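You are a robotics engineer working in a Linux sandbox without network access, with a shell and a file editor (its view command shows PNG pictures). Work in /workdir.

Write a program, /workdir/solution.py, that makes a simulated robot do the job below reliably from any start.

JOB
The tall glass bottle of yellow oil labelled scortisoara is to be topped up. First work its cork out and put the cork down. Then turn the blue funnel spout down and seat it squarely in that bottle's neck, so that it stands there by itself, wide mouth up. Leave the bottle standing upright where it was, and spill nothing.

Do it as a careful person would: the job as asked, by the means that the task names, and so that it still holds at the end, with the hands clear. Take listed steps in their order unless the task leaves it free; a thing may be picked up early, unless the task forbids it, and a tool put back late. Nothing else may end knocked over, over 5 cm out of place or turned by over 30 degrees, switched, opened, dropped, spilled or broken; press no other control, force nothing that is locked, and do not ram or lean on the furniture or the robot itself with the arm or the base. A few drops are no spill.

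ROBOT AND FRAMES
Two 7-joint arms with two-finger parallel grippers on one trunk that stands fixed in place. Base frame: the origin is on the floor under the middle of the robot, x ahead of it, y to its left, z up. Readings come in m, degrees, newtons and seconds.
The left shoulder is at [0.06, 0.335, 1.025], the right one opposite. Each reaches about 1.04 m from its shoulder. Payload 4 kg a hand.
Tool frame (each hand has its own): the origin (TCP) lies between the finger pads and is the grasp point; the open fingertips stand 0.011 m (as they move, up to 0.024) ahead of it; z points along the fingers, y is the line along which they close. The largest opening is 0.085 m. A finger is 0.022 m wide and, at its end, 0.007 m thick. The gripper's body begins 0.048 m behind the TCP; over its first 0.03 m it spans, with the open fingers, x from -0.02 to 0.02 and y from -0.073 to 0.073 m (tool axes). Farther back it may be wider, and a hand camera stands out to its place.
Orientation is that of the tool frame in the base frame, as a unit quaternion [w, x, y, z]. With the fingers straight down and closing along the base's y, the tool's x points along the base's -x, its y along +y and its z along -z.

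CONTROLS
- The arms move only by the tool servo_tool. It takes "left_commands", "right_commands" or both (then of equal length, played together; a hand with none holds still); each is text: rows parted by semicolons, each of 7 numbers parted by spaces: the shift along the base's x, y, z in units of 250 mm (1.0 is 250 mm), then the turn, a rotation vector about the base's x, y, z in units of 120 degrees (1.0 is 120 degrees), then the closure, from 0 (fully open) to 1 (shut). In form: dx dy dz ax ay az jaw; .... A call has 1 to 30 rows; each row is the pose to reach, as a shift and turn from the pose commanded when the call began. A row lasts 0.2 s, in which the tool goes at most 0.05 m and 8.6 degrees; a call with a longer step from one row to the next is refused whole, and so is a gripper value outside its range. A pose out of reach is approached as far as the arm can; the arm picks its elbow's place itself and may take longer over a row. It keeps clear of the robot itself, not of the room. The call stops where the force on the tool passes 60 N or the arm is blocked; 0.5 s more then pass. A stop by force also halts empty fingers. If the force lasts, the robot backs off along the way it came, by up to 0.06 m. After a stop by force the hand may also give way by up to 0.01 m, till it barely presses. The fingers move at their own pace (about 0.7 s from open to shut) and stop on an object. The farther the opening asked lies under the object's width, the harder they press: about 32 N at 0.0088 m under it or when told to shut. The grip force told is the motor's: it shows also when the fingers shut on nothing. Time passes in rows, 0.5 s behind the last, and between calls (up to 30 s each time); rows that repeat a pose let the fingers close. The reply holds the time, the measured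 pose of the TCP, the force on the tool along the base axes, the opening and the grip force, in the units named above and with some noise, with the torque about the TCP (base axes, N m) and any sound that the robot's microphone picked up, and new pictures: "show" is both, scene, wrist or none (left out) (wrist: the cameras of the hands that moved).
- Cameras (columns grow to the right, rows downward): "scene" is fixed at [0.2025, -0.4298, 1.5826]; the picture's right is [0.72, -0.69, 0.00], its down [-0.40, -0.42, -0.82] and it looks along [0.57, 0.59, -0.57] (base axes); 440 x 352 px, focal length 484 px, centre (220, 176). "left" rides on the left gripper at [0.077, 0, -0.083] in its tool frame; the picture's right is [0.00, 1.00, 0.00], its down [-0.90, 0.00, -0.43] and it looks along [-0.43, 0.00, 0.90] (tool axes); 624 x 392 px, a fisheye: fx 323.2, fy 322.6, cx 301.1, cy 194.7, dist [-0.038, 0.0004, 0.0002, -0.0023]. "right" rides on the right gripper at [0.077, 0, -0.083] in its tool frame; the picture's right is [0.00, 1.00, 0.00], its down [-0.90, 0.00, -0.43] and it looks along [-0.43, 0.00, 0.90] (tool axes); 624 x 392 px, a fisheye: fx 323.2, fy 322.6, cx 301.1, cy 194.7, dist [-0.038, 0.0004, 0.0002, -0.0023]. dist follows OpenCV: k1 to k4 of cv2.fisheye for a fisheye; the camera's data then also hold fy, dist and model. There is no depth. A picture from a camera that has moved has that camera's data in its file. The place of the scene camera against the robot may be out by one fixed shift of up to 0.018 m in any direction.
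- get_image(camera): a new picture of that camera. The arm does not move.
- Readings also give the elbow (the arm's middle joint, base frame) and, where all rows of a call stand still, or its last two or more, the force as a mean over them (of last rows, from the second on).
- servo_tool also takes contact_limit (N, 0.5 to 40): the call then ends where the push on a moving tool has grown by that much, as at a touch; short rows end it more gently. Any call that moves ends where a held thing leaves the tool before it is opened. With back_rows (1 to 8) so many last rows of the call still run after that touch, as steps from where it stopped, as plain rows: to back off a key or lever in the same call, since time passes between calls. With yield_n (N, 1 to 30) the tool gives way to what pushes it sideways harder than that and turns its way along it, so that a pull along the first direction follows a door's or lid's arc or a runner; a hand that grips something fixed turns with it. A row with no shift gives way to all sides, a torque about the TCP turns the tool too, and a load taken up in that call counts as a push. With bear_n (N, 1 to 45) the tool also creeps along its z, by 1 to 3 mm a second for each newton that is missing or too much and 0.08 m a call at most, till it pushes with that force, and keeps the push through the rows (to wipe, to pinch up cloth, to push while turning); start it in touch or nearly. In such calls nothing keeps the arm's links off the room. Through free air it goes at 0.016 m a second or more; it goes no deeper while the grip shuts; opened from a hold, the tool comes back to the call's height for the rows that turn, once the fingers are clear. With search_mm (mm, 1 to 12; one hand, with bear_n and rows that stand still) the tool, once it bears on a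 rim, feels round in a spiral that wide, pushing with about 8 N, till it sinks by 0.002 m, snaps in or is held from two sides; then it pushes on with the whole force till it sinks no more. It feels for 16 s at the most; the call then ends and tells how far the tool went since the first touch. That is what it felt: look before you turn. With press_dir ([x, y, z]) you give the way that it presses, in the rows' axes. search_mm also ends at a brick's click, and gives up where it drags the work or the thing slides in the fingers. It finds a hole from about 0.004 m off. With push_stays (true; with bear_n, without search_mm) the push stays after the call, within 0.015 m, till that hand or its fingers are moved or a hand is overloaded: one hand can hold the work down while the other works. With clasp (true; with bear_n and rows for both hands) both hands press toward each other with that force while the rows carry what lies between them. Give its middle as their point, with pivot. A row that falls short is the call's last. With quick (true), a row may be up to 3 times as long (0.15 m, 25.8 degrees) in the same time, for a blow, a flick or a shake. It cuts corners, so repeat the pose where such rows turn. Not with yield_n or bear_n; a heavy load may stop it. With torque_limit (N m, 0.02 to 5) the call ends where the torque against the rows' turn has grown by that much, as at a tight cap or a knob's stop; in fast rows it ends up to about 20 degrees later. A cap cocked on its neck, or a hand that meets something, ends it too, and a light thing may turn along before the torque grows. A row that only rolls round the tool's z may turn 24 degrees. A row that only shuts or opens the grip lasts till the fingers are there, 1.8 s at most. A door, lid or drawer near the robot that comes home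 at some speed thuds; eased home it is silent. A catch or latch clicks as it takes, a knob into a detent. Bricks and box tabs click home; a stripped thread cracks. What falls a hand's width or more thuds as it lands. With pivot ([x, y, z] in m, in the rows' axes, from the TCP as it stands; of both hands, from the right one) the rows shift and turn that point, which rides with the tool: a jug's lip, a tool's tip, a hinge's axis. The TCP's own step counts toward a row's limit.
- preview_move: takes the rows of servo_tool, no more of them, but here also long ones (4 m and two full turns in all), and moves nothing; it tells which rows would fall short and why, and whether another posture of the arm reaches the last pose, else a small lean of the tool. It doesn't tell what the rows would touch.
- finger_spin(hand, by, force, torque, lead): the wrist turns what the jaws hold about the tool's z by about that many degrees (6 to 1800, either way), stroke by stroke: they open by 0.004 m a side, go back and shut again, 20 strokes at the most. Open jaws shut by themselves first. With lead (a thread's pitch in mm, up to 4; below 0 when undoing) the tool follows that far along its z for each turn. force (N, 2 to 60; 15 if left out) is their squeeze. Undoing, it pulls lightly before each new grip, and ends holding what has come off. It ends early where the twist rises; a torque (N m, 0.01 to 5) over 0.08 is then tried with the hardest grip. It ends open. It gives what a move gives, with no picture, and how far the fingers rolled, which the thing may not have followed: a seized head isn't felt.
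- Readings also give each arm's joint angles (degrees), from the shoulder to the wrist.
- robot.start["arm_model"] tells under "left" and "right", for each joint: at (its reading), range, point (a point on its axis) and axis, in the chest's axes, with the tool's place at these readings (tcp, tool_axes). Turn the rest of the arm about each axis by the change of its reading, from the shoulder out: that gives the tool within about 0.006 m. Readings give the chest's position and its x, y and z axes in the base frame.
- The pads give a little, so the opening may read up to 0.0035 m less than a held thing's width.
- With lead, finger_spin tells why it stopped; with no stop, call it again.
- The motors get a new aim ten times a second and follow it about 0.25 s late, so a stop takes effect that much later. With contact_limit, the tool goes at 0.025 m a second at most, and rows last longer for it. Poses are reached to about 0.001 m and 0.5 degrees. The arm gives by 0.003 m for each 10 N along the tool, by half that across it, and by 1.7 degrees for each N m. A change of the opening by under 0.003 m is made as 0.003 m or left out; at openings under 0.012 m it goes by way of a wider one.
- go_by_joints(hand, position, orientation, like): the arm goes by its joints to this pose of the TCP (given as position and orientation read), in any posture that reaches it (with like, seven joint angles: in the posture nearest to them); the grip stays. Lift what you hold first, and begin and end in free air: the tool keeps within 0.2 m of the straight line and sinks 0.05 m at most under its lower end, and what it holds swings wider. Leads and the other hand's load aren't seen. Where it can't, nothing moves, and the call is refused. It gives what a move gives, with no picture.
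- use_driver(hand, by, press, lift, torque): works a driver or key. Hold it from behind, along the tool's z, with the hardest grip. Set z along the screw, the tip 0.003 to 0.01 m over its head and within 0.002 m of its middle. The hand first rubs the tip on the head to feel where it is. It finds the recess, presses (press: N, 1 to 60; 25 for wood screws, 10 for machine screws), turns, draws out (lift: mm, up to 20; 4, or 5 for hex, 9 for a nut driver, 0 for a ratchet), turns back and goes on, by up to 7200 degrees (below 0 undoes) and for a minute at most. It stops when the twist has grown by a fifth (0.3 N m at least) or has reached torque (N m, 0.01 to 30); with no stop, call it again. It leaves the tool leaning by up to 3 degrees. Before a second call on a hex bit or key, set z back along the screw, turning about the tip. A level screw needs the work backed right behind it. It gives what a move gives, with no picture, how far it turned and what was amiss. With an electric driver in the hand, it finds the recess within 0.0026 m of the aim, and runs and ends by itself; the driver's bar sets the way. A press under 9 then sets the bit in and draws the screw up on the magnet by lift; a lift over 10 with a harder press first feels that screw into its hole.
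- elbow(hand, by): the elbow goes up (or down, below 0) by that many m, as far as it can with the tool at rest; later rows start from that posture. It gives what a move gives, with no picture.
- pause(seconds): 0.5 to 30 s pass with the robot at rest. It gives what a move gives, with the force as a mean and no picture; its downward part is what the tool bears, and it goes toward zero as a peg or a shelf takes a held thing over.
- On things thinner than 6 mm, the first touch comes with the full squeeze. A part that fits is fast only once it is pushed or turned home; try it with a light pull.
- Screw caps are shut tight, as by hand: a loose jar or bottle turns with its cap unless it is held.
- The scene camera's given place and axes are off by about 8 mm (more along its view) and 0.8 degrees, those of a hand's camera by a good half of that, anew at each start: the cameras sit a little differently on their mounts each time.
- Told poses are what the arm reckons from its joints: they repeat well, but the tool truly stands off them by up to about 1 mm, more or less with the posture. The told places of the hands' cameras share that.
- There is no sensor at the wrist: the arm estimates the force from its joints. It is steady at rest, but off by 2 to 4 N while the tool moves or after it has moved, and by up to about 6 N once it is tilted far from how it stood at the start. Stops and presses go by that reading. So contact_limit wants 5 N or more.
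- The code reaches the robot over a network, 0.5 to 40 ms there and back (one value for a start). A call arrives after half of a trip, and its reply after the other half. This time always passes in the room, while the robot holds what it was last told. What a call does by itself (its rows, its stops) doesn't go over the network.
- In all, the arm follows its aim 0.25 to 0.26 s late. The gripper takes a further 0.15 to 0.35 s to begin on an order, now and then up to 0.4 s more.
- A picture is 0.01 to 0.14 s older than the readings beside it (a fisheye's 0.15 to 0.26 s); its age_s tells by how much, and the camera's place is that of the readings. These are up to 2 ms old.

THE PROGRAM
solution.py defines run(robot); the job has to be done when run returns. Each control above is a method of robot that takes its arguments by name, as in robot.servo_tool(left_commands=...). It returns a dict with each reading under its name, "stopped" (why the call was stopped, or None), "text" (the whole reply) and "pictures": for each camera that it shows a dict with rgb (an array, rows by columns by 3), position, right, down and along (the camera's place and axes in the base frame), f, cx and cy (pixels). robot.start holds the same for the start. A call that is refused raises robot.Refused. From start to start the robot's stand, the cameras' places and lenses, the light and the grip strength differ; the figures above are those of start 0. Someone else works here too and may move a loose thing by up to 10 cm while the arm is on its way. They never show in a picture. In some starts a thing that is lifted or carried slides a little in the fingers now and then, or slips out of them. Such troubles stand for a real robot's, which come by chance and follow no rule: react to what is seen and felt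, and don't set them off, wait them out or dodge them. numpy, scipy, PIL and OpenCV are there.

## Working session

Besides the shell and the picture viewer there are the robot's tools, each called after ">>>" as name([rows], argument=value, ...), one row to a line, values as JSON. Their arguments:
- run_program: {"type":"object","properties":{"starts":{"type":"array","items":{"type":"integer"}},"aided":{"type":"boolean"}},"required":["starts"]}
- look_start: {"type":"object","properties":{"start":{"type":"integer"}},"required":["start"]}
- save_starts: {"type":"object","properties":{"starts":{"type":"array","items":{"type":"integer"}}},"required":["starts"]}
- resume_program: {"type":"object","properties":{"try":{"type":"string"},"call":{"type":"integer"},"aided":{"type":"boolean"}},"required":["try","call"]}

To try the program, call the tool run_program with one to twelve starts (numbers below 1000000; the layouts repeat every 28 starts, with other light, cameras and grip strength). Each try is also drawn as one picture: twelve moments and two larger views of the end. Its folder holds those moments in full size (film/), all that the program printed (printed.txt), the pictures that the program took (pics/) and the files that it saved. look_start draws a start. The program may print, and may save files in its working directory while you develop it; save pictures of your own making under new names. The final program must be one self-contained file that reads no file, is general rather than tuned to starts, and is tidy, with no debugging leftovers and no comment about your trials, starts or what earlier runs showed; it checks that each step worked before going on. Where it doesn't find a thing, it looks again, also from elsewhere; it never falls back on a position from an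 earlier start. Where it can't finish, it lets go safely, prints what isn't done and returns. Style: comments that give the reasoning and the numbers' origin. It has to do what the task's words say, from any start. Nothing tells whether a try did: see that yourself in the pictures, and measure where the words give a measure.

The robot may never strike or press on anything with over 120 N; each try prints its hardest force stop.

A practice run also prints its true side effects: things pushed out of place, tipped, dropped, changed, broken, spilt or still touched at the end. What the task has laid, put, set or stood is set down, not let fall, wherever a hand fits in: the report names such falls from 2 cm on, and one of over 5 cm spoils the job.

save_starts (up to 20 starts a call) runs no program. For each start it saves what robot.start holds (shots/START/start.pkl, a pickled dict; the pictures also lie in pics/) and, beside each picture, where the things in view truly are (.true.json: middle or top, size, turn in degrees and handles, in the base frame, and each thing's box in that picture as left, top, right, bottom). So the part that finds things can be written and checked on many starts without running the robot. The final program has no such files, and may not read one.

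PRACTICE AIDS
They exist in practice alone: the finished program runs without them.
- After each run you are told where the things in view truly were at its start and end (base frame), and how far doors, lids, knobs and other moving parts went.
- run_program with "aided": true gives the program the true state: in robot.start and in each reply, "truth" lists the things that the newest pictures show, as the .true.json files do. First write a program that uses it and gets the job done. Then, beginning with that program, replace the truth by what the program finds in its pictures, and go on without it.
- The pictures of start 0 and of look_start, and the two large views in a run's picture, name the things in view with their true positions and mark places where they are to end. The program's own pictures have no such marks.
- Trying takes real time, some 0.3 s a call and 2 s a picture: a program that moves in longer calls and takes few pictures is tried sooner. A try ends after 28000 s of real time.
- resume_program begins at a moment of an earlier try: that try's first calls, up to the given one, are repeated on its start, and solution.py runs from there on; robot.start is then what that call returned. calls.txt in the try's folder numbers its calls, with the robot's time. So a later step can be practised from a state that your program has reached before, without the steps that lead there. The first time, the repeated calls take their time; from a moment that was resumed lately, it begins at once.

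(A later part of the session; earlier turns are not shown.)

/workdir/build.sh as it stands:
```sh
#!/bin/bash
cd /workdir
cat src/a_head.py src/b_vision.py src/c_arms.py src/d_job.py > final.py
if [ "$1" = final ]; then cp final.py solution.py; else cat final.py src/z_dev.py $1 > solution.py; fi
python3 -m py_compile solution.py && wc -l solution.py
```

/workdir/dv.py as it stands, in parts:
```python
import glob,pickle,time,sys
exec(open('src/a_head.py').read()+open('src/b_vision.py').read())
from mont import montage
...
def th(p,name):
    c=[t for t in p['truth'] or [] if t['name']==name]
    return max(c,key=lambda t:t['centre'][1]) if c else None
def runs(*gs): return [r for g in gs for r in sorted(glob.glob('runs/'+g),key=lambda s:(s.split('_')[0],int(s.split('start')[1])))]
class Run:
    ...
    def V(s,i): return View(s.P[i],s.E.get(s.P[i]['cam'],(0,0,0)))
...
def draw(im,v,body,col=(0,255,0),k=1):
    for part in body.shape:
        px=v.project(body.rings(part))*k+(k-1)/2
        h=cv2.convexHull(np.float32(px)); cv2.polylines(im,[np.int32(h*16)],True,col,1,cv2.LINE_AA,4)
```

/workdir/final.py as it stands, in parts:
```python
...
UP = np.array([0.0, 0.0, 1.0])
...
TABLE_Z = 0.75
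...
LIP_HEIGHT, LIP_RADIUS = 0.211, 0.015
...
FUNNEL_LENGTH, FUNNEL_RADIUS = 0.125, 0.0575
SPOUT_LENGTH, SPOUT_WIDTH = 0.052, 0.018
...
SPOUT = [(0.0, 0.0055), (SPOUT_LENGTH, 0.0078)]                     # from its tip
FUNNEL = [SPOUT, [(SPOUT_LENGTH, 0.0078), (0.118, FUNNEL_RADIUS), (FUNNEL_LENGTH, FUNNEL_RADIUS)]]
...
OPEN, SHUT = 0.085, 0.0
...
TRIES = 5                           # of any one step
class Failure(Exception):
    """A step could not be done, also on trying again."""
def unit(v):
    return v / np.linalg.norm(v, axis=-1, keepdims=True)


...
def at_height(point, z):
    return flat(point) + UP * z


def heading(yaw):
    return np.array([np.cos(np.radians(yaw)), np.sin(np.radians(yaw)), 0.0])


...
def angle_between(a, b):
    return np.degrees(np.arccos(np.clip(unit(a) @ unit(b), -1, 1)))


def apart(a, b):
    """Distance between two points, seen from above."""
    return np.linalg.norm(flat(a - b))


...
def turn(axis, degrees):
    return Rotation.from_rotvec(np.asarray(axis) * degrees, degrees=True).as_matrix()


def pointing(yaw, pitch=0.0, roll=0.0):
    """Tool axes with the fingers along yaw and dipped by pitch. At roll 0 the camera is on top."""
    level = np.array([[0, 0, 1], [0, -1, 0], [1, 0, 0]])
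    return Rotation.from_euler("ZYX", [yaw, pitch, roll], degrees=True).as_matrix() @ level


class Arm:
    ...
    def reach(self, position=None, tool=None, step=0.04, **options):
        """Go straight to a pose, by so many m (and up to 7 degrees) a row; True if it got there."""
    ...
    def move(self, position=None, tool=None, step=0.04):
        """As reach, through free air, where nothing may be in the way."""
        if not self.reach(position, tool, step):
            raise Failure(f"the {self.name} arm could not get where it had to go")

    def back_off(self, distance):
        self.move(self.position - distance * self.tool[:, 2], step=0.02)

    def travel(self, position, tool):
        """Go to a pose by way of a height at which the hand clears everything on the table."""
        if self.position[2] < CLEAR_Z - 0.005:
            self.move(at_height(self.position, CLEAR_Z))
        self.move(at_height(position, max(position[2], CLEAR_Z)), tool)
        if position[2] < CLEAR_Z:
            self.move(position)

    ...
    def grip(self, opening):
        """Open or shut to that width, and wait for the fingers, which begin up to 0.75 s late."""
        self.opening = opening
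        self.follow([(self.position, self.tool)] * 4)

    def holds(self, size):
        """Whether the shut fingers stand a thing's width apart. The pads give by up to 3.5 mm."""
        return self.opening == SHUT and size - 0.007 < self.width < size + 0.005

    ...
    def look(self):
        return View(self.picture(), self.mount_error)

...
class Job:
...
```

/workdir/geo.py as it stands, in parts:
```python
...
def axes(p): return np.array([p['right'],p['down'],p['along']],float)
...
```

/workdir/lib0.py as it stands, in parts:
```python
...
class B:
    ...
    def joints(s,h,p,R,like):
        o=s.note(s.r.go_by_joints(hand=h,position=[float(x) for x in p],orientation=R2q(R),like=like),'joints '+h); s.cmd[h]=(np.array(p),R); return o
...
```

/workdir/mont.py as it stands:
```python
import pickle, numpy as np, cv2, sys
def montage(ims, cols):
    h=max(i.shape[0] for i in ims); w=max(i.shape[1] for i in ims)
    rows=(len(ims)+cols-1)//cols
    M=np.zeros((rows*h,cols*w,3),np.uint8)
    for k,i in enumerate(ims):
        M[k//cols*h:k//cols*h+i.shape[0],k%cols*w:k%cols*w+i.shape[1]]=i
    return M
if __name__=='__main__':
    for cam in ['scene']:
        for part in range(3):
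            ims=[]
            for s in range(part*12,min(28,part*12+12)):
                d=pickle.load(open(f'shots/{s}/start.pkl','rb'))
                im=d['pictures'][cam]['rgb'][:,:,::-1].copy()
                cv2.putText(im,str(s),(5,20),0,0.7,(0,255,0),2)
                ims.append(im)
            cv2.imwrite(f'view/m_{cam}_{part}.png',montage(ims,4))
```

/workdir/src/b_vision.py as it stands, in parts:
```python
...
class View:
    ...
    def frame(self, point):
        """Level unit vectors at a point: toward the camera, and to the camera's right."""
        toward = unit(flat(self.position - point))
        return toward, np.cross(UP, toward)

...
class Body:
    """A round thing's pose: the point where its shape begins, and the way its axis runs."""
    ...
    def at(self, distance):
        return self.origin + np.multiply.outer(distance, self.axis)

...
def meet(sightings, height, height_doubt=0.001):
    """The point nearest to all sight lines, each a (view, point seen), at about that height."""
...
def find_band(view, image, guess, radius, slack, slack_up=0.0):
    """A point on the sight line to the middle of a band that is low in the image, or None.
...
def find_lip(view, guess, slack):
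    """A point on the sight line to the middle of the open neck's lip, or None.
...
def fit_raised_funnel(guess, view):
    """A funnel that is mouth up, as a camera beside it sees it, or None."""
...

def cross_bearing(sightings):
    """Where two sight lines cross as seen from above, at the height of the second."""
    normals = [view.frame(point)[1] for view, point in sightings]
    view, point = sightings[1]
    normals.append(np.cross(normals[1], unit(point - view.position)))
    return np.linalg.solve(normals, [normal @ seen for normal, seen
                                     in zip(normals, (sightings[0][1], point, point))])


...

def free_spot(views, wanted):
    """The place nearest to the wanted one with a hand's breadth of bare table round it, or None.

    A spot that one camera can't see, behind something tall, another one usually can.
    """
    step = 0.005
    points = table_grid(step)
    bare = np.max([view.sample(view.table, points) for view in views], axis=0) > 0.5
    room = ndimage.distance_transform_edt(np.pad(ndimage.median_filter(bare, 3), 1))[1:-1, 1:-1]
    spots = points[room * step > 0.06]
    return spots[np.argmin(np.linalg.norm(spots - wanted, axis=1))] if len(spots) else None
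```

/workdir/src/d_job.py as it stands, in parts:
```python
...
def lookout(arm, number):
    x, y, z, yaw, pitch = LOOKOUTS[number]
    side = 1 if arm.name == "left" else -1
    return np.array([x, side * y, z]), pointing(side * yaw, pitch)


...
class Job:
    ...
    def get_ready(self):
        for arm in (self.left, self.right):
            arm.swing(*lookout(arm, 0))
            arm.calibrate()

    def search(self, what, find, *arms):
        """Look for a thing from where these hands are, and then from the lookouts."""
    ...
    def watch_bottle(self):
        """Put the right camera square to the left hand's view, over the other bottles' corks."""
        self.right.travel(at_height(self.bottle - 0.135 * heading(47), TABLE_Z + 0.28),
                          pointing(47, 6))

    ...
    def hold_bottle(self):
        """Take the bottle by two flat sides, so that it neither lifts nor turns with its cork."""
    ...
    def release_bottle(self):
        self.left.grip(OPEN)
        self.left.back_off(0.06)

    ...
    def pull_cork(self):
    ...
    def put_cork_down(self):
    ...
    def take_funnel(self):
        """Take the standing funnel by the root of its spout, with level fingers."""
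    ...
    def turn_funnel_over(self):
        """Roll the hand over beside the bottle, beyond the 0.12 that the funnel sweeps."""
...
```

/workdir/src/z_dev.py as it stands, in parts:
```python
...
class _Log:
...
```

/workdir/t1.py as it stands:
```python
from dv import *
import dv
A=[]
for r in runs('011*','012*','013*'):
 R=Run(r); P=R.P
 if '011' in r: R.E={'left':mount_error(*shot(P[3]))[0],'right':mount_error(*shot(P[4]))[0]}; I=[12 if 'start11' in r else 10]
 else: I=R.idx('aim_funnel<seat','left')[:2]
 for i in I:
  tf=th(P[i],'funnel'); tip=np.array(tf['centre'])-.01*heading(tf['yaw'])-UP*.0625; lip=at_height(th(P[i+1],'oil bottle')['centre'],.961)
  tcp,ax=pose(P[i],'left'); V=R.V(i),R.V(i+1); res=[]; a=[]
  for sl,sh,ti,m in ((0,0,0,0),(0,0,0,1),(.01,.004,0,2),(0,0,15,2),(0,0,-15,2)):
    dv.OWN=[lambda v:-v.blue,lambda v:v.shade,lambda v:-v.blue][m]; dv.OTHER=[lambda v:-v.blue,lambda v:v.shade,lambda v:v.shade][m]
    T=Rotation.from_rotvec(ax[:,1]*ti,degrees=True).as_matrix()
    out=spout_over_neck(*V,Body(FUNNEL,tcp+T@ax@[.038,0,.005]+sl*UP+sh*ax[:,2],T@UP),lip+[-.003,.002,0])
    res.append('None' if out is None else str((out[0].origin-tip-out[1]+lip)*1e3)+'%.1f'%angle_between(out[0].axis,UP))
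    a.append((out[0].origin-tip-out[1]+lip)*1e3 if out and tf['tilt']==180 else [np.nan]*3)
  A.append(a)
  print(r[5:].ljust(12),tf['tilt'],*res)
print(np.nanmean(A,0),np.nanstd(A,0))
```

```bash
cd /workdir && python3 - <<'E'
s=open('src/b_vision.py').read()
old=s[s.index("def cross_bearing"):s.index("def free_spot")]
new='''def cross_bearing(sightings, height):
    """Where two sight lines, each a (view, point seen), cross as seen from above."""
    normals = [view.frame(point)[1] for view, point in sightings]
    offsets = [normal @ point for normal, (_, point) in zip(normals, sightings)]
    return np.linalg.solve([*normals, UP], [*offsets, height])


def spout_over_neck(own, other, funnel, lip):
    """The held funnel and the lip, or None; seen by the hand that holds it and by the other.

    Both are measured in the same two pictures, so that what is left of the cameras' errors shifts
    them alike and drops out of the aim.
    """
    closing = own.axes[0]
    for _ in range(3):
        seen = fit_raised_funnel(funnel, other)
        if seen is None:
            return None
        # The pads keep the spout in the plane between them, which gives the distance and the
        # lean that the other camera can't tell.
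        sight = seen.origin - other.position
        tip = seen.origin + sight * ((funnel.origin - seen.origin) @ closing) / (sight @ closing)
        axis = np.cross(closing, np.cross(sight, seen.axis))
        funnel = Body(FUNNEL, tip, axis * np.sign(axis[2]))
    # The fingers hide all but the spout's end. The hand's own camera has it blue between dark
    # fingers, the other one dark against the table.
    ends = [(view, find_band(view, image, funnel.at(0.005), SPOUT[0][1], 0.008, 0.003))
            for view, image in ((own, -own.blue), (other, other.shade))]
    lips = [(view, find_lip(view, lip, 0.01)) for view in (own, other)]
    if any(point is None for _, point in ends + lips):
        return None
    tip = cross_bearing(ends, tip[2] + 0.005) - 0.005 * funnel.axis
    return Body(FUNNEL, tip, funnel.axis), cross_bearing(lips, lip[2])


'''
s=s.replace(old,new)
open('src/b_vision.py','w').write(s)
s=open('t1.py').read()
s=s.replace("((0,0,0,0),(0,0,0,1),(.01,.004,0,2),(0,0,15,2),(0,0,-15,2))","((0,0,0,0),(-.01,-.004,0,1),(.01,.004,0,2),(0,0,15,2),(0,0,-15,2))")
open('t1.py','w').write(s)
E
time python3 t1.py
```

```text
011_start0   180 [ 0.3 -0.6 -2.0]0.4 [ 0.2 -0.5 -1.8]0.4 [ 0.3 -0.6 -2.2]0.4 [ 0.2 -0.5 -2.7]0.4 [ 0.2 -0.5 -1.6]0.4
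011_start2   180 [ 0.9  0.8 -1.6]0.1 [ 0.9  0.8 -1.4]0.1 [ 0.9  0.8 -1.8]0.1 [ 0.9  0.8 -2.0]0.1 [ 1.0  0.7 -1.2]0.1
011_start3   180 [ 0.5 -0.3 -0.8]0.7 [ 0.6 -0.3 -0.5]0.7 [ 0.5 -0.2 -1.0]0.7 [ 0.4 -0.3 -1.3]0.8 [ 0.4 -0.3 -0.1]0.7
011_start4   180 [ 0.9  0.3 -3.2]0.5 [ 0.7  0.4 -2.9]0.4 [ 0.9  0.3 -3.4]0.5 [ 0.8  0.3 -3.8]0.5 [ 0.8  0.4 -2.6]0.4
011_start5   180 [-0.3 -0.9 -2.0]0.2 [-0.2 -0.9 -1.7]0.2 [-0.2 -0.8 -2.2]0.2 [-0.2 -1.0 -2.7]0.2 [-0.2 -1.0 -1.6]0.2
011_start6   180 [ 0.0  0.4 -3.6]0.2 [ 0.2  0.4 -3.1]0.2 [ 0.1  0.4 -4.0]0.2 [ 0.0  0.4 -4.6]0.2 [ 0.3  0.5 -2.7]0.2
011_start7   180 [ 0.0  0.6  0.6]0.6 [ 0.0  0.6  0.9]0.5 [-0.0  0.6  0.3]0.6 [-0.0  0.6  0.1]0.6 [-0.1  0.7  1.0]0.5
011_start8   180 [-1.2 -1.3 -1.8]0.8 [-1.1 -1.4 -1.3]0.7 [-1.0 -1.5 -2.2]0.8 [-1.2 -1.4 -2.0]0.8 [-1.1 -1.4 -1.3]0.7
011_start9   180 [ 0.0 -0.4 -1.7]0.5 [ 0.1 -0.4 -1.5]0.5 [ 0.1 -0.3 -2.1]0.5 [-0.1 -0.4 -2.5]0.5 [ 0.1 -0.4 -1.3]0.5
011_start10  180 [ 0.9 -0.1  0.3]0.3 [ 0.6 -0.2  0.5]0.3 [ 0.8 -0.1  0.1]0.3 [ 0.6 -0.2 -0.2]0.3 [ 0.6 -0.3  0.6]0.3
011_start11  180 [ 0.2  0.6 -2.0]0.5 [ 0.2  0.6 -1.8]0.4 [ 0.2  0.6 -2.3]0.5 [ 0.2  0.6 -2.7]0.4 [ 0.3  0.6 -1.5]0.4
011_start12  180 [ 0.2  0.2 -0.1]0.3 [ 0.1  0.3  0.2]0.3 [ 0.1  0.3 -0.2]0.3 [ 0.1  0.3 -0.6]0.4 [ 0.1  0.3  0.3]0.3
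012_start3   179 None None None None None
012_start3   179 [ 0.5  1.2  0.4]0.1 [ 0.6  1.2  1.6]0.1 [ 0.5  1.4 -1.2]0.2 [ 0.5  1.4  1.8]0.1 [ 0.5  1.2  0.3]0.2
012_start11  180 [ 0.2  0.3 -2.9]0.2 [ 0.1  0.4 -1.4]0.2 [ 0.0  0.2 -4.0]0.2 [ 0.1  0.4 -2.3]0.1 [ 0.2  0.3 -2.8]0.2
012_start11  180 [ 0.8  0.4 -2.9]0.2 [ 0.8  0.4 -2.1]0.2 [ 0.7  0.4 -3.6]0.1 [ 0.8  0.4 -2.0]0.2 [ 0.8  0.4 -2.8]0.2
013_start3   180 [ 0.9  0.3 -0.8]0.1 [ 0.8  0.3 -0.3]0.1 [ 0.9  0.3 -1.2]0.1 [ 0.8  0.3 -1.5]0.1 [ 0.9  0.3 -1.0]0.1
013_start3   180 [-0.2  0.3 -0.6]0.1 [-0.2  0.3 -0.7]0.1 [-0.2  0.3 -1.6]0.2 [-0.2  0.3 -2.1]0.2 [ 0.0  0.2 -0.7]0.1
013_start13  180 [ 1.0  0.1 -0.3]0.5 [ 0.9  0.1  0.3]0.4 [ 0.9  0.1 -0.3]0.5 [ 1.0  0.1 -0.7]0.5 [ 0.9  0.1  0.1]0.4
013_start13  180 [ 1.6 -0.2  0.5]0.4 [ 1.7 -0.2  1.5]0.4 [ 1.6 -0.2 -0.6]0.3 [ 1.6 -0.2  0.7]0.4 [ 1.7 -0.3  0.4]0.9
013_start14  179 [ 1.4  1.8  0.0]0.4 [ 1.3  1.8  0.9]0.4 [ 1.2  1.7 -0.3]0.4 [ 1.3  1.6 -0.9]0.4 [ 1.3  1.6 -0.0]0.4
013_start14  178 [-1.6 -1.1  0.9]3.2 [-1.7 -1.2  1.3]3.2 [-1.8 -1.1  0.6]3.1 [-1.6 -1.1  0.8]3.2 [-1.7 -1.1  0.8]3.1
013_start15  179 [ 0.3  1.6  1.1]0.7 [ 0.3  1.6  1.5]0.7 [ 0.3  1.5  0.8]0.7 [ 0.3  1.5  0.8]0.6 [ 0.3  1.5  1.0]0.7
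013_start15  179 [ 1.1  1.6  1.2]0.6 [ 1.0  1.6  1.9]0.6 [ 1.0  1.6  0.8]0.6 [ 1.1  1.6  1.1]0.6 [ 1.1  1.6  1.1]0.6
013_start16  180 [-0.9 -0.1  2.4]0.2 [-0.7 -0.1  2.8]0.1 [-0.5 -0.2  1.6]0.1 [-0.6 -0.2  0.9]0.3 [-0.8 -0.1  2.1]0.2
013_start16  180 [ 0.3  0.6  1.7]0.3 [ 0.2  0.7  2.5]0.3 [ 0.1  0.7  0.2]0.1 [ 0.1  0.7  0.3]0.1 [ 0.3  0.6  1.2]0.1
013_start17  180 [ 0.6 -0.1 -2.9]0.5 [ 0.7 -0.2 -2.5]0.5 [ 0.6 -0.2 -3.2]0.5 [ 0.6 -0.2 -3.4]0.4 [ 0.6 -0.1 -3.0]0.5
013_start17  180 [ 0.5 -0.0 -2.8]0.5 [ 0.6 -0.0 -2.5]0.5 [ 0.5 -0.0 -4.0]0.9 [ 0.5 -0.0 -2.9]0.5 [ 0.5 -0.0 -2.9]0.5
013_start18  180 [-0.0 -0.1 -1.2]0.1 [ 0.1 -0.1 -0.3]0.0 [ 0.1 -0.1 -1.8]0.1 [ 0.1 -0.1 -1.8]0.1 [ 0.1 -0.1 -1.6]0.1
013_start18  180 [ 0.1 -0.1 -1.5]0.0 [ 0.1 -0.3 -0.7]0.1 [-0.1 -0.3 -2.1]0.2 [-0.1 -0.3 -1.9]0.2 [ 0.1 -0.3 -1.0]0.1
013_start19  179 [-1.1  0.6 -0.6]1.2 [-1.0  0.6 -0.3]1.2 [-1.1  0.8 -1.0]1.2 [-1.0  0.6 -1.5]1.2 [-1.1  0.6 -0.7]1.2
013_start19  179 [-1.3  0.6  0.6]1.3 [-1.4  0.6  0.9]1.3 [-1.4  0.6  0.3]1.3 [-1.4  0.6 -0.0]1.3 [-1.4  0.6  0.3]1.3
[[ 0.3  0.0 -1.2]
 [ 0.3  0.0 -0.7]
 [ 0.3  0.0 -1.7]
 [ 0.3  0.0 -1.7]
 [ 0.3  0.0 -1.0]] [[ 0.6  0.5  1.5]
 [ 0.6  0.5  1.5]
 [ 0.6  0.5  1.5]
 [ 0.6  0.5  1.4]
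 [ 0.6  0.5  1.4]]
real	1m20.693s
user	1m19.885s
sys	0m1.015s
```

```bash
cd /workdir && cat > h2.py <<'E'
# in-hand history of funnel (tip in left tool axes) and cork (in right tool axes)
import sys,re,ast,numpy as np,glob
from scipy.spatial.transform import Rotation
def entries(r):
    E=[];st={}
    for l in open(r+'/log.txt'):
        if l.startswith('##'): E.append(dict(st,n=int(l.split()[1]),tag=' '.join(l.split()[2:]),fresh=False))
        elif 'TRUTH' in l:
            for t in ast.literal_eval(l.strip()[6:]): st[t[0]]=E[-1][t[0]]=(np.array(t[1]),t[3],t[4])
        elif ' | ' in l:
            E[-1]['fresh']=True; E[-1]['text']=l
            for p in l.strip().split(' | '):
                k,_,v=p.partition(': ')
                if k.startswith(('left_','right_')) or k=='t':
                    try: st[k]=E[-1][k]=np.array(ast.literal_eval(v))
                    except Exception: pass
    return E
def ax(e,h): return Rotation.from_quat(np.roll(e[h+'_orientation'],-1)).as_matrix()
if __name__=='__main__':
  np.set_printoptions(precision=0,suppress=True,floatmode='fixed')
  for r in [r for g in sys.argv[1:] for r in sorted(glob.glob('runs/'+g),key=lambda s:(s.split('_')[0],int(s.split('start')[1])))]:
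    out=[];last={}
    for e in entries(r):
        if not e['fresh']: continue
        for name,h,w in (('funnel','left',.03),('cork','right',.03)):
            if name in e and e[h+'_width']<w and e[h+'_grip_force']>8:
                c,yaw,tilt=e[name]; v=(c-e[h+'_position'])@ax(e,h)*1e3
                if name=='cork' and np.linalg.norm(v)>40: continue
                if name not in last or np.linalg.norm(v-last[name])>2.5: out.append('%d %s %s%s/%s w%.1f f%.0f'%(e['n'],e['tag'].split()[0][:14],name[0],v,tilt,e[h+'_width']*1e3,e[h+'_grip_force'])); last[name]=v
    print(r[5:],'; '.join(out))
E
python3 h2.py '013*' 011_start8
```

```text
013_start3 32 pull_cork c[-13.  -0.  13.]/0 w21.5 f33; 58 take_funnel f[-26.   9.  10.]/0 w18.0 f33
013_start13 32 pull_cork c[-14.  -1.  12.]/0 w21.6 f25; 58 take_funnel f[-24.   8.  11.]/0 w18.0 f25; 61 turn_funnel_ov f[-28.   7.  10.]/90 w18.0 f25; 62 turn_funnel_ov f[-27.  11.  10.]/179 w18.0 f25
013_start14 32 pull_cork c[-14.  -0.  12.]/0 w21.6 f33; 58 take_funnel f[-25.   9.  10.]/0 w18.0 f33; 59 take_funnel f[-31.   9.  10.]/1 w17.7 f33
013_start15 32 pull_cork c[-15.  -1.  12.]/0 w21.6 f30; 34 work_cork_out< c[-14.  -0.  10.]/2 w21.2 f30; 58 take_funnel f[-24.  10.   8.]/0 w18.4 f30; 59 take_funnel f[-31.   9.   8.]/2 w17.9 f30; 61 turn_funnel_ov f[-29.  11.   9.]/91 w17.9 f30; 62 turn_funnel_ov f[-27.   9.   9.]/178 w17.9 f30
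013_start16 32 pull_cork c[-15.   1.  11.]/0 w21.6 f39; 58 take_funnel f[-25.   7.   8.]/0 w17.9 f39; 61 turn_funnel_ov f[-28.   9.   8.]/90 w17.9 f40; 62 turn_funnel_ov f[-26.  11.   7.]/180 w17.9 f40
013_start17 32 pull_cork c[-13.   0.  14.]/0 w21.7 f29; 58 take_funnel f[-24.   8.  10.]/0 w18.2 f29
013_start18 32 pull_cork c[-14.  -0.  14.]/0 w21.6 f21; 58 take_funnel f[-24.   9.  12.]/0 w18.5 f22; 74 aim_funnel<sea f[-25.   9.  10.]/180 w17.9 f22
013_start19 32 pull_cork c[-14.   0.  11.]/0 w21.6 f38; 58 take_funnel f[-24.  10.   9.]/0 w18.4 f38; 63 search<aim_fun f[-23.   8.   8.]/180 w17.9 f38; 67 aim_funnel<sea f[-25.   9.   6.]/179 w17.7 f38
011_start8 12 move c[-13.  -0.  12.]/0 w21.6 f28; 28 move f[-24.   9.  10.]/0 w18.3 f28; 29 move f[-32.   9.  10.]/2 w17.7 f23; 31 move f[-32.  10.   7.]/180 w17.1 f28
```

```bash
cd /workdir && cat src/d_job.py | sed -n '/# The funnel ---/,$p' && grep -n "height_doubt" src/*.py && grep -n "^## .*seat_funnel" runs/013_start13/log.txt | tail -14
```

```text
    # The funnel ------------------------------------------------------------------------------

    def take_funnel(self):
        """Take the standing funnel by the root of its spout, with level fingers."""
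        left = self.left
        for _ in range(TRIES):
            left.opening = OPEN
            left.travel(*lookout(left, 0))
            if self.reach_funnel(self.search("the funnel", find_standing_funnel, left, self.right)):
                left.grip(SHUT)
                left.move(at_height(left.position, TABLE_Z + 0.17), step=0.015)
                if left.holds(SPOUT_WIDTH):
                    return
                left.grip(OPEN)
        raise Failure("the funnel could not be picked up")

    def reach_funnel(self, foot):
        """Bring the fingers round the spout by stages; False if the funnel is moved meanwhile."""
        left = self.left
        # The nearer the funnel, the more from the side, to keep the wrist beyond the chair.
        yaw = -np.degrees(np.arccos(np.clip((foot[0] - WRIST_X) / (HAND_LENGTH + 0.06), 0.4, 0.9)))
        left.travel(foot - 0.09 * heading(yaw) + 0.21 * UP, pointing(yaw, 18))
        # At last the pads lie just above the cone, with the spout 5 mm ahead of the TCP.
        for back, height, limit in ((0.07, 0.11, 0.02), (0.005, 0.087, 0.008)):
            seen = find_standing_funnel([left.look()])
            if not stayed(foot, seen, limit):
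                return False
            foot = seen
            left.move(foot - back * heading(yaw) + height * UP, pointing(yaw), step=0.015)
        return True

    def turn_funnel_over(self):
        """Roll the hand over beside the bottle, beyond the 0.12 that the funnel sweeps."""
        left = self.left
        left.move(at_height(self.bottle + 0.19 * heading(93), TABLE_Z + 0.17), pointing(-25), step=0.02)
        way = -1 if left.joints[6] > 0 else 1           # toward the middle of the wrist's range
        for roll in (90, 180):
            left.move(tool=pointing(-25, 0, way * roll))
        if not left.holds(SPOUT_WIDTH):
            raise Failure("the funnel slipped from the fingers")

    def aim_funnel(self):
        """Hold the spout upright, 12 mm over the middle of the neck; gives the lip, or None."""
        left, right = self.left, self.right
        lip = self.search("the open bottle", open_neck, right)
        self.bottle = at_height(lip, TABLE_Z)
        self.watch_bottle()
        # The tip and the axis in the tool's axes, as gripped; the pictures then correct them.
        tip, axis = np.array([0.038, 0.0, 0.005]), np.array([-1.0, 0.0, 0.0])
        left.travel(lip + 0.016 * UP - left.tool @ tip, left.tool)
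        for _ in range(2 * TRIES):
            views = [left.look(), right.look()]
            if not left.holds(SPOUT_WIDTH):
                raise Failure("the funnel slipped from the fingers")
            seen = spout_over_neck(*views, Body(FUNNEL, left.tcp + left.axes @ tip, left.axes @ axis), lip)
            if seen is None:
                return None
            funnel, lip = seen
            tip, axis = (funnel.origin - left.tcp) @ left.axes, funnel.axis @ left.axes
            lean, miss = angle_between(funnel.axis, UP), lip + 0.012 * UP - funnel.origin
            print('aim', (miss * 1e3).round(1), round(lean, 1), (tip * 1e3).round(1), lip.round(4))
            # The spout has 1.8 mm of play in the neck, and the lean is seen to 1.5 degrees.
            if apart(lip, funnel.origin) < 0.0007 and abs(miss[2]) < 0.005 and lean < 3:
                return lip
            upright = turn(unit(np.cross(funnel.axis, UP)), lean if lean >= 3 else 0)
            pivot = left.position + left.tool @ tip
            left.move(pivot + miss - upright @ left.tool @ tip, upright @ left.tool, step=0.01)
        return None

    def seat_funnel(self):
        left = self.left
        for _ in range(TRIES):
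            lip = self.aim_funnel()
            if lip is None:
                continue
            hover = left.position
            # Down till the fingers, 11 mm under the TCP, are 2 mm short of the lip.
            left.reach(at_height(hover, TABLE_Z + LIP_HEIGHT + 0.013), step=0.004, contact_limit=5)
            print('down', (hover - left.tcp).round(4))
            if hover[2] - left.tcp[2] > 0.024:
                break
            left.move(hover, step=0.01)                 # the tip has met the lip
        else:
            raise Failure("the spout did not go into the neck")
        # As the fingers part, the cone slides down between them, so the funnel sinks and doesn't fall.
        for opening in (0.0205, 0.027, 0.034, 0.043, 0.06):
            left.grip(opening)
        left.back_off(0.1)
        left.look(), self.right.look()


def run(robot):
    job = Job(robot)
    try:
        job.get_ready()
        job.hold_bottle()
        job.pull_cork()
        job.put_cork_down()
        job.right.travel(*lookout(job.right, 0))
        job.release_bottle()
        job.take_funnel()
        job.turn_funnel_over()
        job.seat_funnel()
    except (Failure, robot.Refused) as trouble:
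        print("Not done:", trouble)
src/b_vision.py:185:def meet(sightings, height, height_doubt=0.001):
src/b_vision.py:187:    rows, values = [UP / height_doubt], [height / height_doubt]
229:## 76 aim_funnel<seat_funnel get_image left 
232:## 77 aim_funnel<seat_funnel pause  
235:## 78 aim_funnel<seat_funnel get_image right 
238:## 79 seat_funnel servo_tool left 
241:## 80 seat_funnel servo_tool left 
244:## 81 seat_funnel servo_tool left 
247:## 82 seat_funnel servo_tool left 
250:## 83 seat_funnel servo_tool left 
253:## 84 seat_funnel servo_tool left 
256:## 85 seat_funnel servo_tool left 
259:## 86 seat_funnel pause  
262:## 87 seat_funnel get_image left 
265:## 88 seat_funnel pause  
268:## 89 seat_funnel get_image right 
```

```bash
cd /workdir && cat > t1.py <<'E'
from dv import *
ims=[]
for r in runs('013*'):
  R=Run(r); P=R.P
  if 'aim' in P[-1]['tag']: continue
  tf=th(P[-1],'funnel'); lip=at_height(th(P[-1],'oil bottle')['centre'],.961); out=[]
  for i in (-2,-1):
    v=R.V(i); g=Body(FUNNEL,lip-.045*UP,UP); f=fit_raised_funnel(g,v)
    if f is None: out.append(None); continue
    rim=f.at(.125); s=rim-v.position; t=v.frame(lip)[0]; rim=rim+s*((lip-rim)@t)/(s@t)
    l=find_lip(v,lip,.008)
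    out.append('rim %.1f side %.1f lean %.1f lip %s'%((rim[2]-.0625)*1e3,(rim-lip)@v.frame(lip)[1]*1e3,f.axis@v.frame(lip)[1]*57,None if l is None else (l-lip)*1e3))
    if len(ims)<6: im=P[i]['rgb'][:,:,::-1].copy(); draw(im,v,f); ims.append(im)
  print(r[5:],tf['centre'][2],tf['tilt'],out)
cv2.imwrite('view/v.png',montage(ims,2))
E
python3 t1.py
```

```text
013_start13 0.984 178 ['rim 980.2 side 3.8 lean 3.4 lip [ 0.4 -1.9 -3.4]', 'rim 985.0 side -6.2 lean -2.6 lip [-1.0  0.1 -0.8]']
013_start14 0.98 178 ['rim 975.4 side -10.4 lean -8.4 lip [ 1.1  1.1 -2.1]', 'rim 982.0 side -1.5 lean -1.0 lip [-0.2 -0.2 -0.3]']
013_start15 0.976 177 ['rim 977.4 side 3.2 lean 2.5 lip [-1.1 -1.2  1.5]', 'rim 978.2 side -2.1 lean -1.6 lip [ 0.3  0.0  0.3]']
013_start16 0.976 178 ['rim 971.7 side -1.9 lean 1.2 lip [ 1.5  1.3 -2.5]', 'rim 978.5 side -2.2 lean -1.2 lip [ 0.6  0.9  1.4]']
013_start17 0.984 179 ['rim 981.7 side 4.1 lean 2.8 lip [-0.7 -1.9 -0.6]', 'rim 981.9 side -1.7 lean -1.6 lip [-1.2 -1.5 -2.6]']
013_start18 0.976 178 ['rim 973.5 side 6.8 lean 7.2 lip [-0.8 -2.3 -0.8]', 'rim 975.9 side -3.6 lean -1.5 lip [-1.3  0.1 -1.1]']
013_start19 0.976 179 ['rim 973.2 side -8.8 lean -6.5 lip [ 2.1  3.7 -0.9]', 'rim 976.6 side -1.1 lean -0.5 lip [-0.2  0.1 -0.2]']
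```

View /workdir/view/v.png

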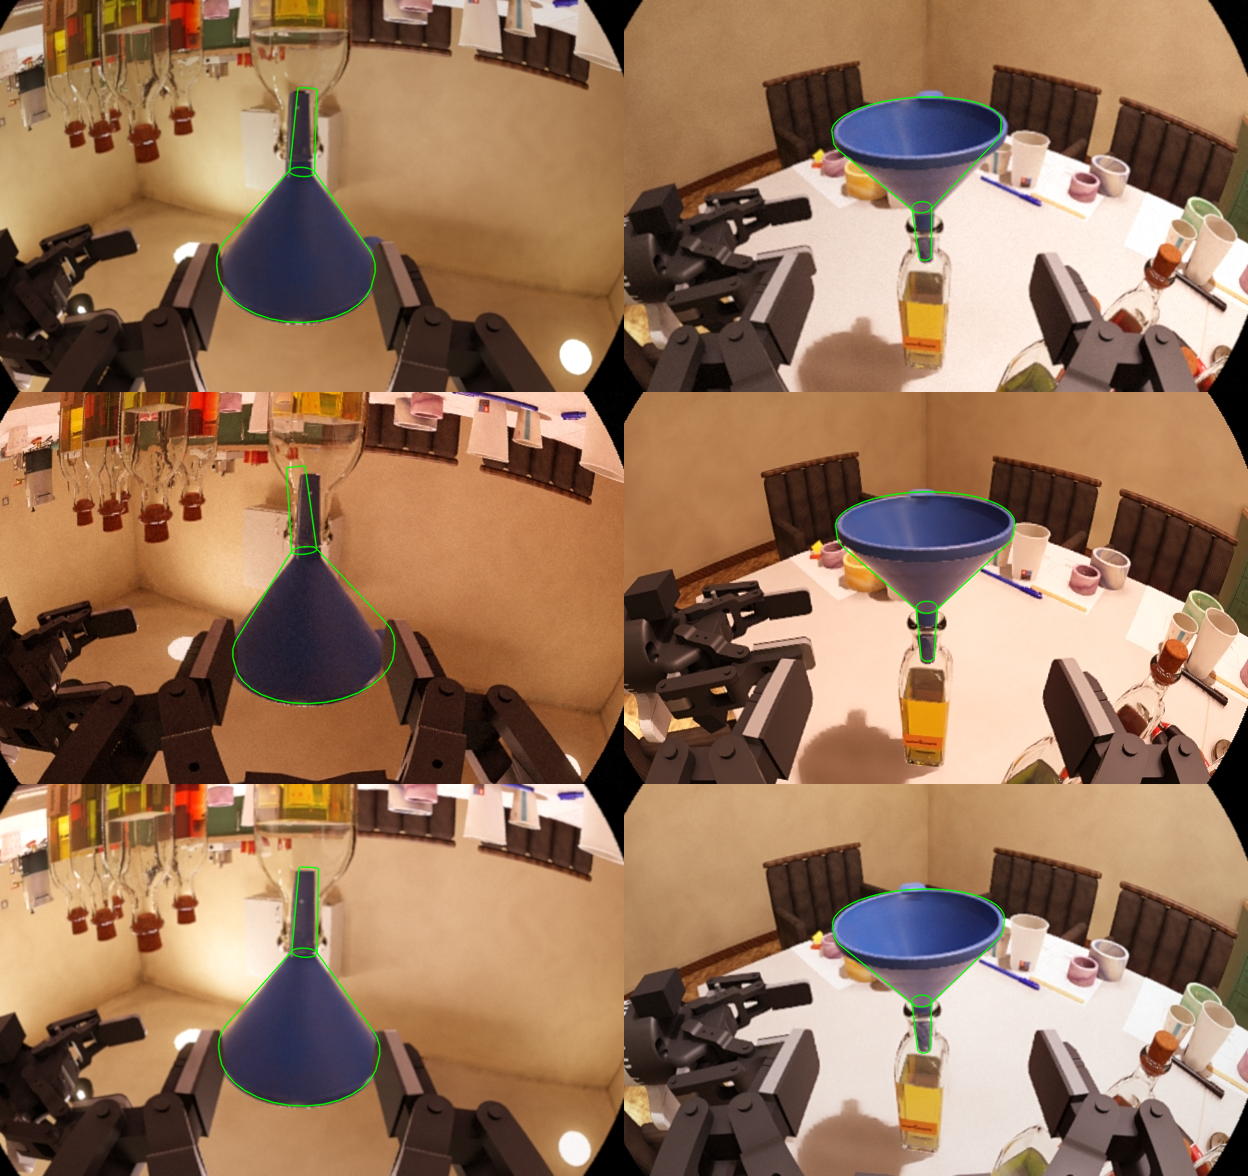

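```bash
cd /workdir && cat > x1.py <<'E'

def run(robot):
    log=_Log(robot); job=Job(log); left=job.left
    job.right.opening=OPEN; left.opening=0.06
    def show(t): print(t, round(left.width,4), log.last['left_grip_force'], log.truth['funnel']['centre'], log.truth['funnel']['yaw'], log.truth['funnel']['tilt'], log.truth['oil bottle']['centre'], log.truth['oil bottle']['yaw'])
    job.right.look(); show('start')
    p0,t0=left.position,left.tool; axis=p0+0.005*t0[:,2]
    for op in (0.043,0.034,0.030,0.027):
        left.grip(op); show(op)
    T=turn(UP,-10); left.move(axis+T@(p0-axis),T@t0); show('twist')
    for op in (0.034,0.043,0.06):
        left.grip(op); show(op)
E
./build.sh x1.py
```

```text
904 solution.py
```

>>> resume_program(try="013_start13", call=84, aided=true)

```text
start 13: the program ran to its end; ended at 135 s after 10 calls; force stops 0; side effects: none; picture: runs/014_start13/film.png
truly, at the start (base frame, m): oil bottle middle [0.889, -0.038, 0.855], turned -52.0 degrees; funnel middle [0.88, 0.14, 0.812], turned -90.0 degrees
truly, at the end (base frame, m): oil bottle middle [0.89, -0.038, 0.855], turned -51.0 degrees; funnel middle [0.896, -0.031, 0.984], turned 41.0 degrees; cork middle [0.883, -0.176, 0.964], turned -16.0 degrees; cork middle [0.884, -0.253, 0.963], turned -1.0 degrees; cork middle [0.97, -0.216, 0.968], turned -15.0 degrees; oil bottle middle [0.883, -0.176, 0.856], turned -16.0 degrees; cork middle [0.784, -0.089, 0.764], turned -52.0 degrees; oil bottle middle [0.97, -0.216, 0.858], turned -15.0 degrees; oil bottle middle [0.884, -0.253, 0.855], turned -1.0 degrees; oil bottle middle [0.889, -0.331, 0.856], turned -36.0 degrees; oil bottle middle [0.95, -0.336, 0.857], turned -35.0 degrees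; tall paper cup middle [1.098, 0.252, 0.801], turned -22.0 degrees; tare button middle [0.829, -0.469, 0.769], slid to -0.0 (shut 0.0, open 0.001); scale power button middle [0.926, -0.456, 0.769], slid to -0.0 (shut 0.0, open 0.001); pliers middle [1.11, -0.325, 0.761], turned 60.0 degrees
truly, parts that move: tare button slides from 0 (shut) to 1 (open) mm: -0 at the start, -0 to -0 on the way, -0 at the end; pliers handle turns from 0 (shut) to 7 (open) degrees: -0 at the start, -0 to -0 on the way, -0 at the end; scale power button slides from 0 (shut) to 1 (open) mm: -0 at the start, -0 to -0 on the way, -0 at the end
start 0.06 0.0 [0.896, -0.031, 0.984] 40.0 178 [0.89, -0.038, 0.855] -51.0
0.043 0.0432 0.0 [0.896, -0.031, 0.984] 40.0 178 [0.89, -0.038, 0.855] -51.0
0.034 0.036 3.8 [0.897, -0.031, 0.984] 40.0 178 [0.89, -0.038, 0.855] -51.0
0.03 0.0307 2.0 [0.896, -0.031, 0.987] 43.0 179 [0.89, -0.038, 0.855] -51.0
0.027 0.0271 1.3 [0.896, -0.03, 0.989] 47.0 179 [0.89, -0.038, 0.855] -51.0
twist 0.0264 0.2 [0.896, -0.032, 0.991] 40.0 178 [0.89, -0.038, 0.855] -51.0
0.034 0.0336 0.1 [0.896, -0.031, 0.985] 41.0 179 [0.89, -0.038, 0.855] -51.0
0.043 0.0428 0.0 [0.896, -0.031, 0.984] 41.0 178 [0.89, -0.038, 0.855] -51.0
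0.06 0.0607 0.0 [0.896, -0.031, 0.984] 41.0 178 [0.89, -0.038, 0.855] -51.0
```

```bash
cd /workdir && python3 - <<'E'
s=open('src/b_vision.py').read()
s=s.replace("def meet(sightings, height, height_doubt=0.001):","def meet(sightings, height):").replace("rows, values = [UP / height_doubt], [height / height_doubt]","rows, values = [UP / 0.001], [height / 0.001]       # heights are known to a millimetre")
s=s.replace('''def free_spot(''','''def funnel_in_neck(view, lip):
    """How deep the spout stands in the neck, and how far the funnel leans; None if it is not there."""
    funnel = fit_raised_funnel(Body(FUNNEL, lip - 0.045 * UP, UP), view)
    ears = find_lip(view, lip, 0.008)
    if funnel is None or ears is None:
        return None
    # The rim is seen best. It is taken to be as far off as the neck.
    toward, sight = view.frame(lip)[0], funnel.at(FUNNEL_LENGTH) - view.position
    rim = view.position + sight * ((lip - view.position) @ toward) / (sight @ toward)
    return FUNNEL_LENGTH - (rim - ears)[2], angle_between(rim - ears, UP)


def free_spot(''')
open('src/b_vision.py','w').write(s)

s=open('src/d_job.py').read()
old=s[s.index("    def turn_funnel_over"):]
new='''    def turn_funnel_over(self):
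        """Roll the hand over beside the bottle, beyond the 0.12 that the funnel sweeps."""
        left = self.left
        yaw = -33                                       # nearly square to the right camera's view
        left.move(at_height(self.bottle + 0.19 * heading(93), TABLE_Z + 0.17), pointing(yaw), step=0.02)
        way = -1 if left.joints[6] > 0 else 1           # toward the middle of the wrist's range
        for roll in (90, 180):
            left.move(tool=pointing(yaw, 0, way * roll))
        if not left.holds(SPOUT_WIDTH):
            raise Failure("the funnel slipped from the fingers")

    def aim_funnel(self, aside):
        """Hold the spout upright, 12 mm over the neck; gives its tip in the tool's axes, or None."""
        left, right = self.left, self.right
        lip = self.bottle + LIP_HEIGHT * UP
        # The tip and the axis as gripped. The funnel may have slid since, so the pictures decide.
        tip, axis = np.array([0.038, 0.0, 0.005]), np.array([-1.0, 0.0, 0.0])
        left.travel(lip + 0.016 * UP - left.tool @ tip, left.tool)
        for _ in range(TRIES):
            views = [left.look(), right.look()]
            if not left.holds(SPOUT_WIDTH):
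                raise Failure("the funnel slipped from the fingers")
            seen = spout_over_neck(*views, Body(FUNNEL, left.tcp + left.axes @ tip, left.axes @ axis), lip)
            if seen is None:
                return None
            funnel, lip = seen
            self.bottle = at_height(lip, TABLE_Z)
            tip, axis = (funnel.origin - left.tcp) @ left.axes, funnel.axis @ left.axes
            aim, lean = lip + aside + 0.012 * UP, angle_between(funnel.axis, UP)
            print('aim', ((aim - funnel.origin) * 1e3).round(1), round(lean, 1), (tip * 1e3).round(1), lip.round(4))
            # The lean is seen to a degree, and the neck takes up 3.
            upright = turn(unit(np.cross(funnel.axis, UP)), lean) if lean > 2.5 else np.eye(3)
            left.move(aim - upright @ left.axes @ tip, upright @ left.tool, step=0.01)
            # The spout has 1.8 mm of play in the neck; a step smaller than that needs no new look.
            if apart(aim, funnel.origin) < 0.0015 and lean <= 2.5:
                return tip
        return None

    def insert_spout(self):
        left = self.left
        tip = None
        for attempt in range(TRIES + 1):
            if tip is None:
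                lip = self.search("the open bottle", open_neck, self.right)
                self.bottle = at_height(lip, TABLE_Z)
                self.watch_bottle()
            # After a miss, aim a little to one side and then to the others.
            tip = self.aim_funnel(0.001 * heading(120 * attempt) * (attempt > 1))
            if tip is None:
                continue
            hover = left.position
            # Down till the fingers, 11 mm under the TCP, are 2 mm short of the lip.
            left.reach(at_height(hover, TABLE_Z + LIP_HEIGHT + 0.013), step=0.004, contact_limit=5)
            depth = TABLE_Z + LIP_HEIGHT - (left.tcp + left.axes @ tip)[2]
            print('down', (hover - left.tcp).round(4), round(depth, 4))
            if depth > 0.008:
                return
            left.move(hover, step=0.01)                 # the tip has met the lip
        raise Failure("the spout did not go into the neck")

    def seat_funnel(self):
        """Let the funnel down into the neck, and turn it a little if it wedges too early."""
        left = self.left
        position, tool = left.position, left.tool
        neck = at_height(self.bottle, position[2])
        for twist in (0, 12, -16, 8):
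            if twist:
                left.move(position, tool, step=0.015)
                for opening in (0.043, 0.034, 0.027):   # so far shut, the fingers carry the cone
                    left.grip(opening)
                left.move(neck + turn(UP, twist) @ (position - neck), turn(UP, twist) @ tool)
            # As the fingers part, the cone slides down between them: it sinks and doesn't fall.
            for opening in (0.0205, 0.027, 0.034, 0.043, 0.06):
                if opening > left.opening:
                    left.grip(opening)
            left.back_off(0.1)
            seen = funnel_in_neck(self.right.look(), self.bottle + LIP_HEIGHT * UP)
            print('seat', seen)
            if seen is None:
                raise Failure("the funnel did not stay in the neck")
            depth, lean = seen
            if depth > 0.042 and lean < 5:              # right home, it is 47 mm deep
                return
        if depth < 0.03 or lean > 8:
            raise Failure("the funnel does not sit squarely")


def run(robot):
    job = Job(robot)
    try:
        job.get_ready()
        job.hold_bottle()
        job.pull_cork()
        job.put_cork_down()
        job.right.travel(*lookout(job.right, 0))
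        job.release_bottle()
        job.take_funnel()
        job.turn_funnel_over()
        job.insert_spout()
        job.seat_funnel()
    except (Failure, robot.Refused) as trouble:
        print("Not done:", trouble)
        job.left.look(), job.right.look()
'''
s=s.replace(old,new)
open('src/d_job.py','w').write(s)
E
./build.sh
```

```text
933 solution.py
```

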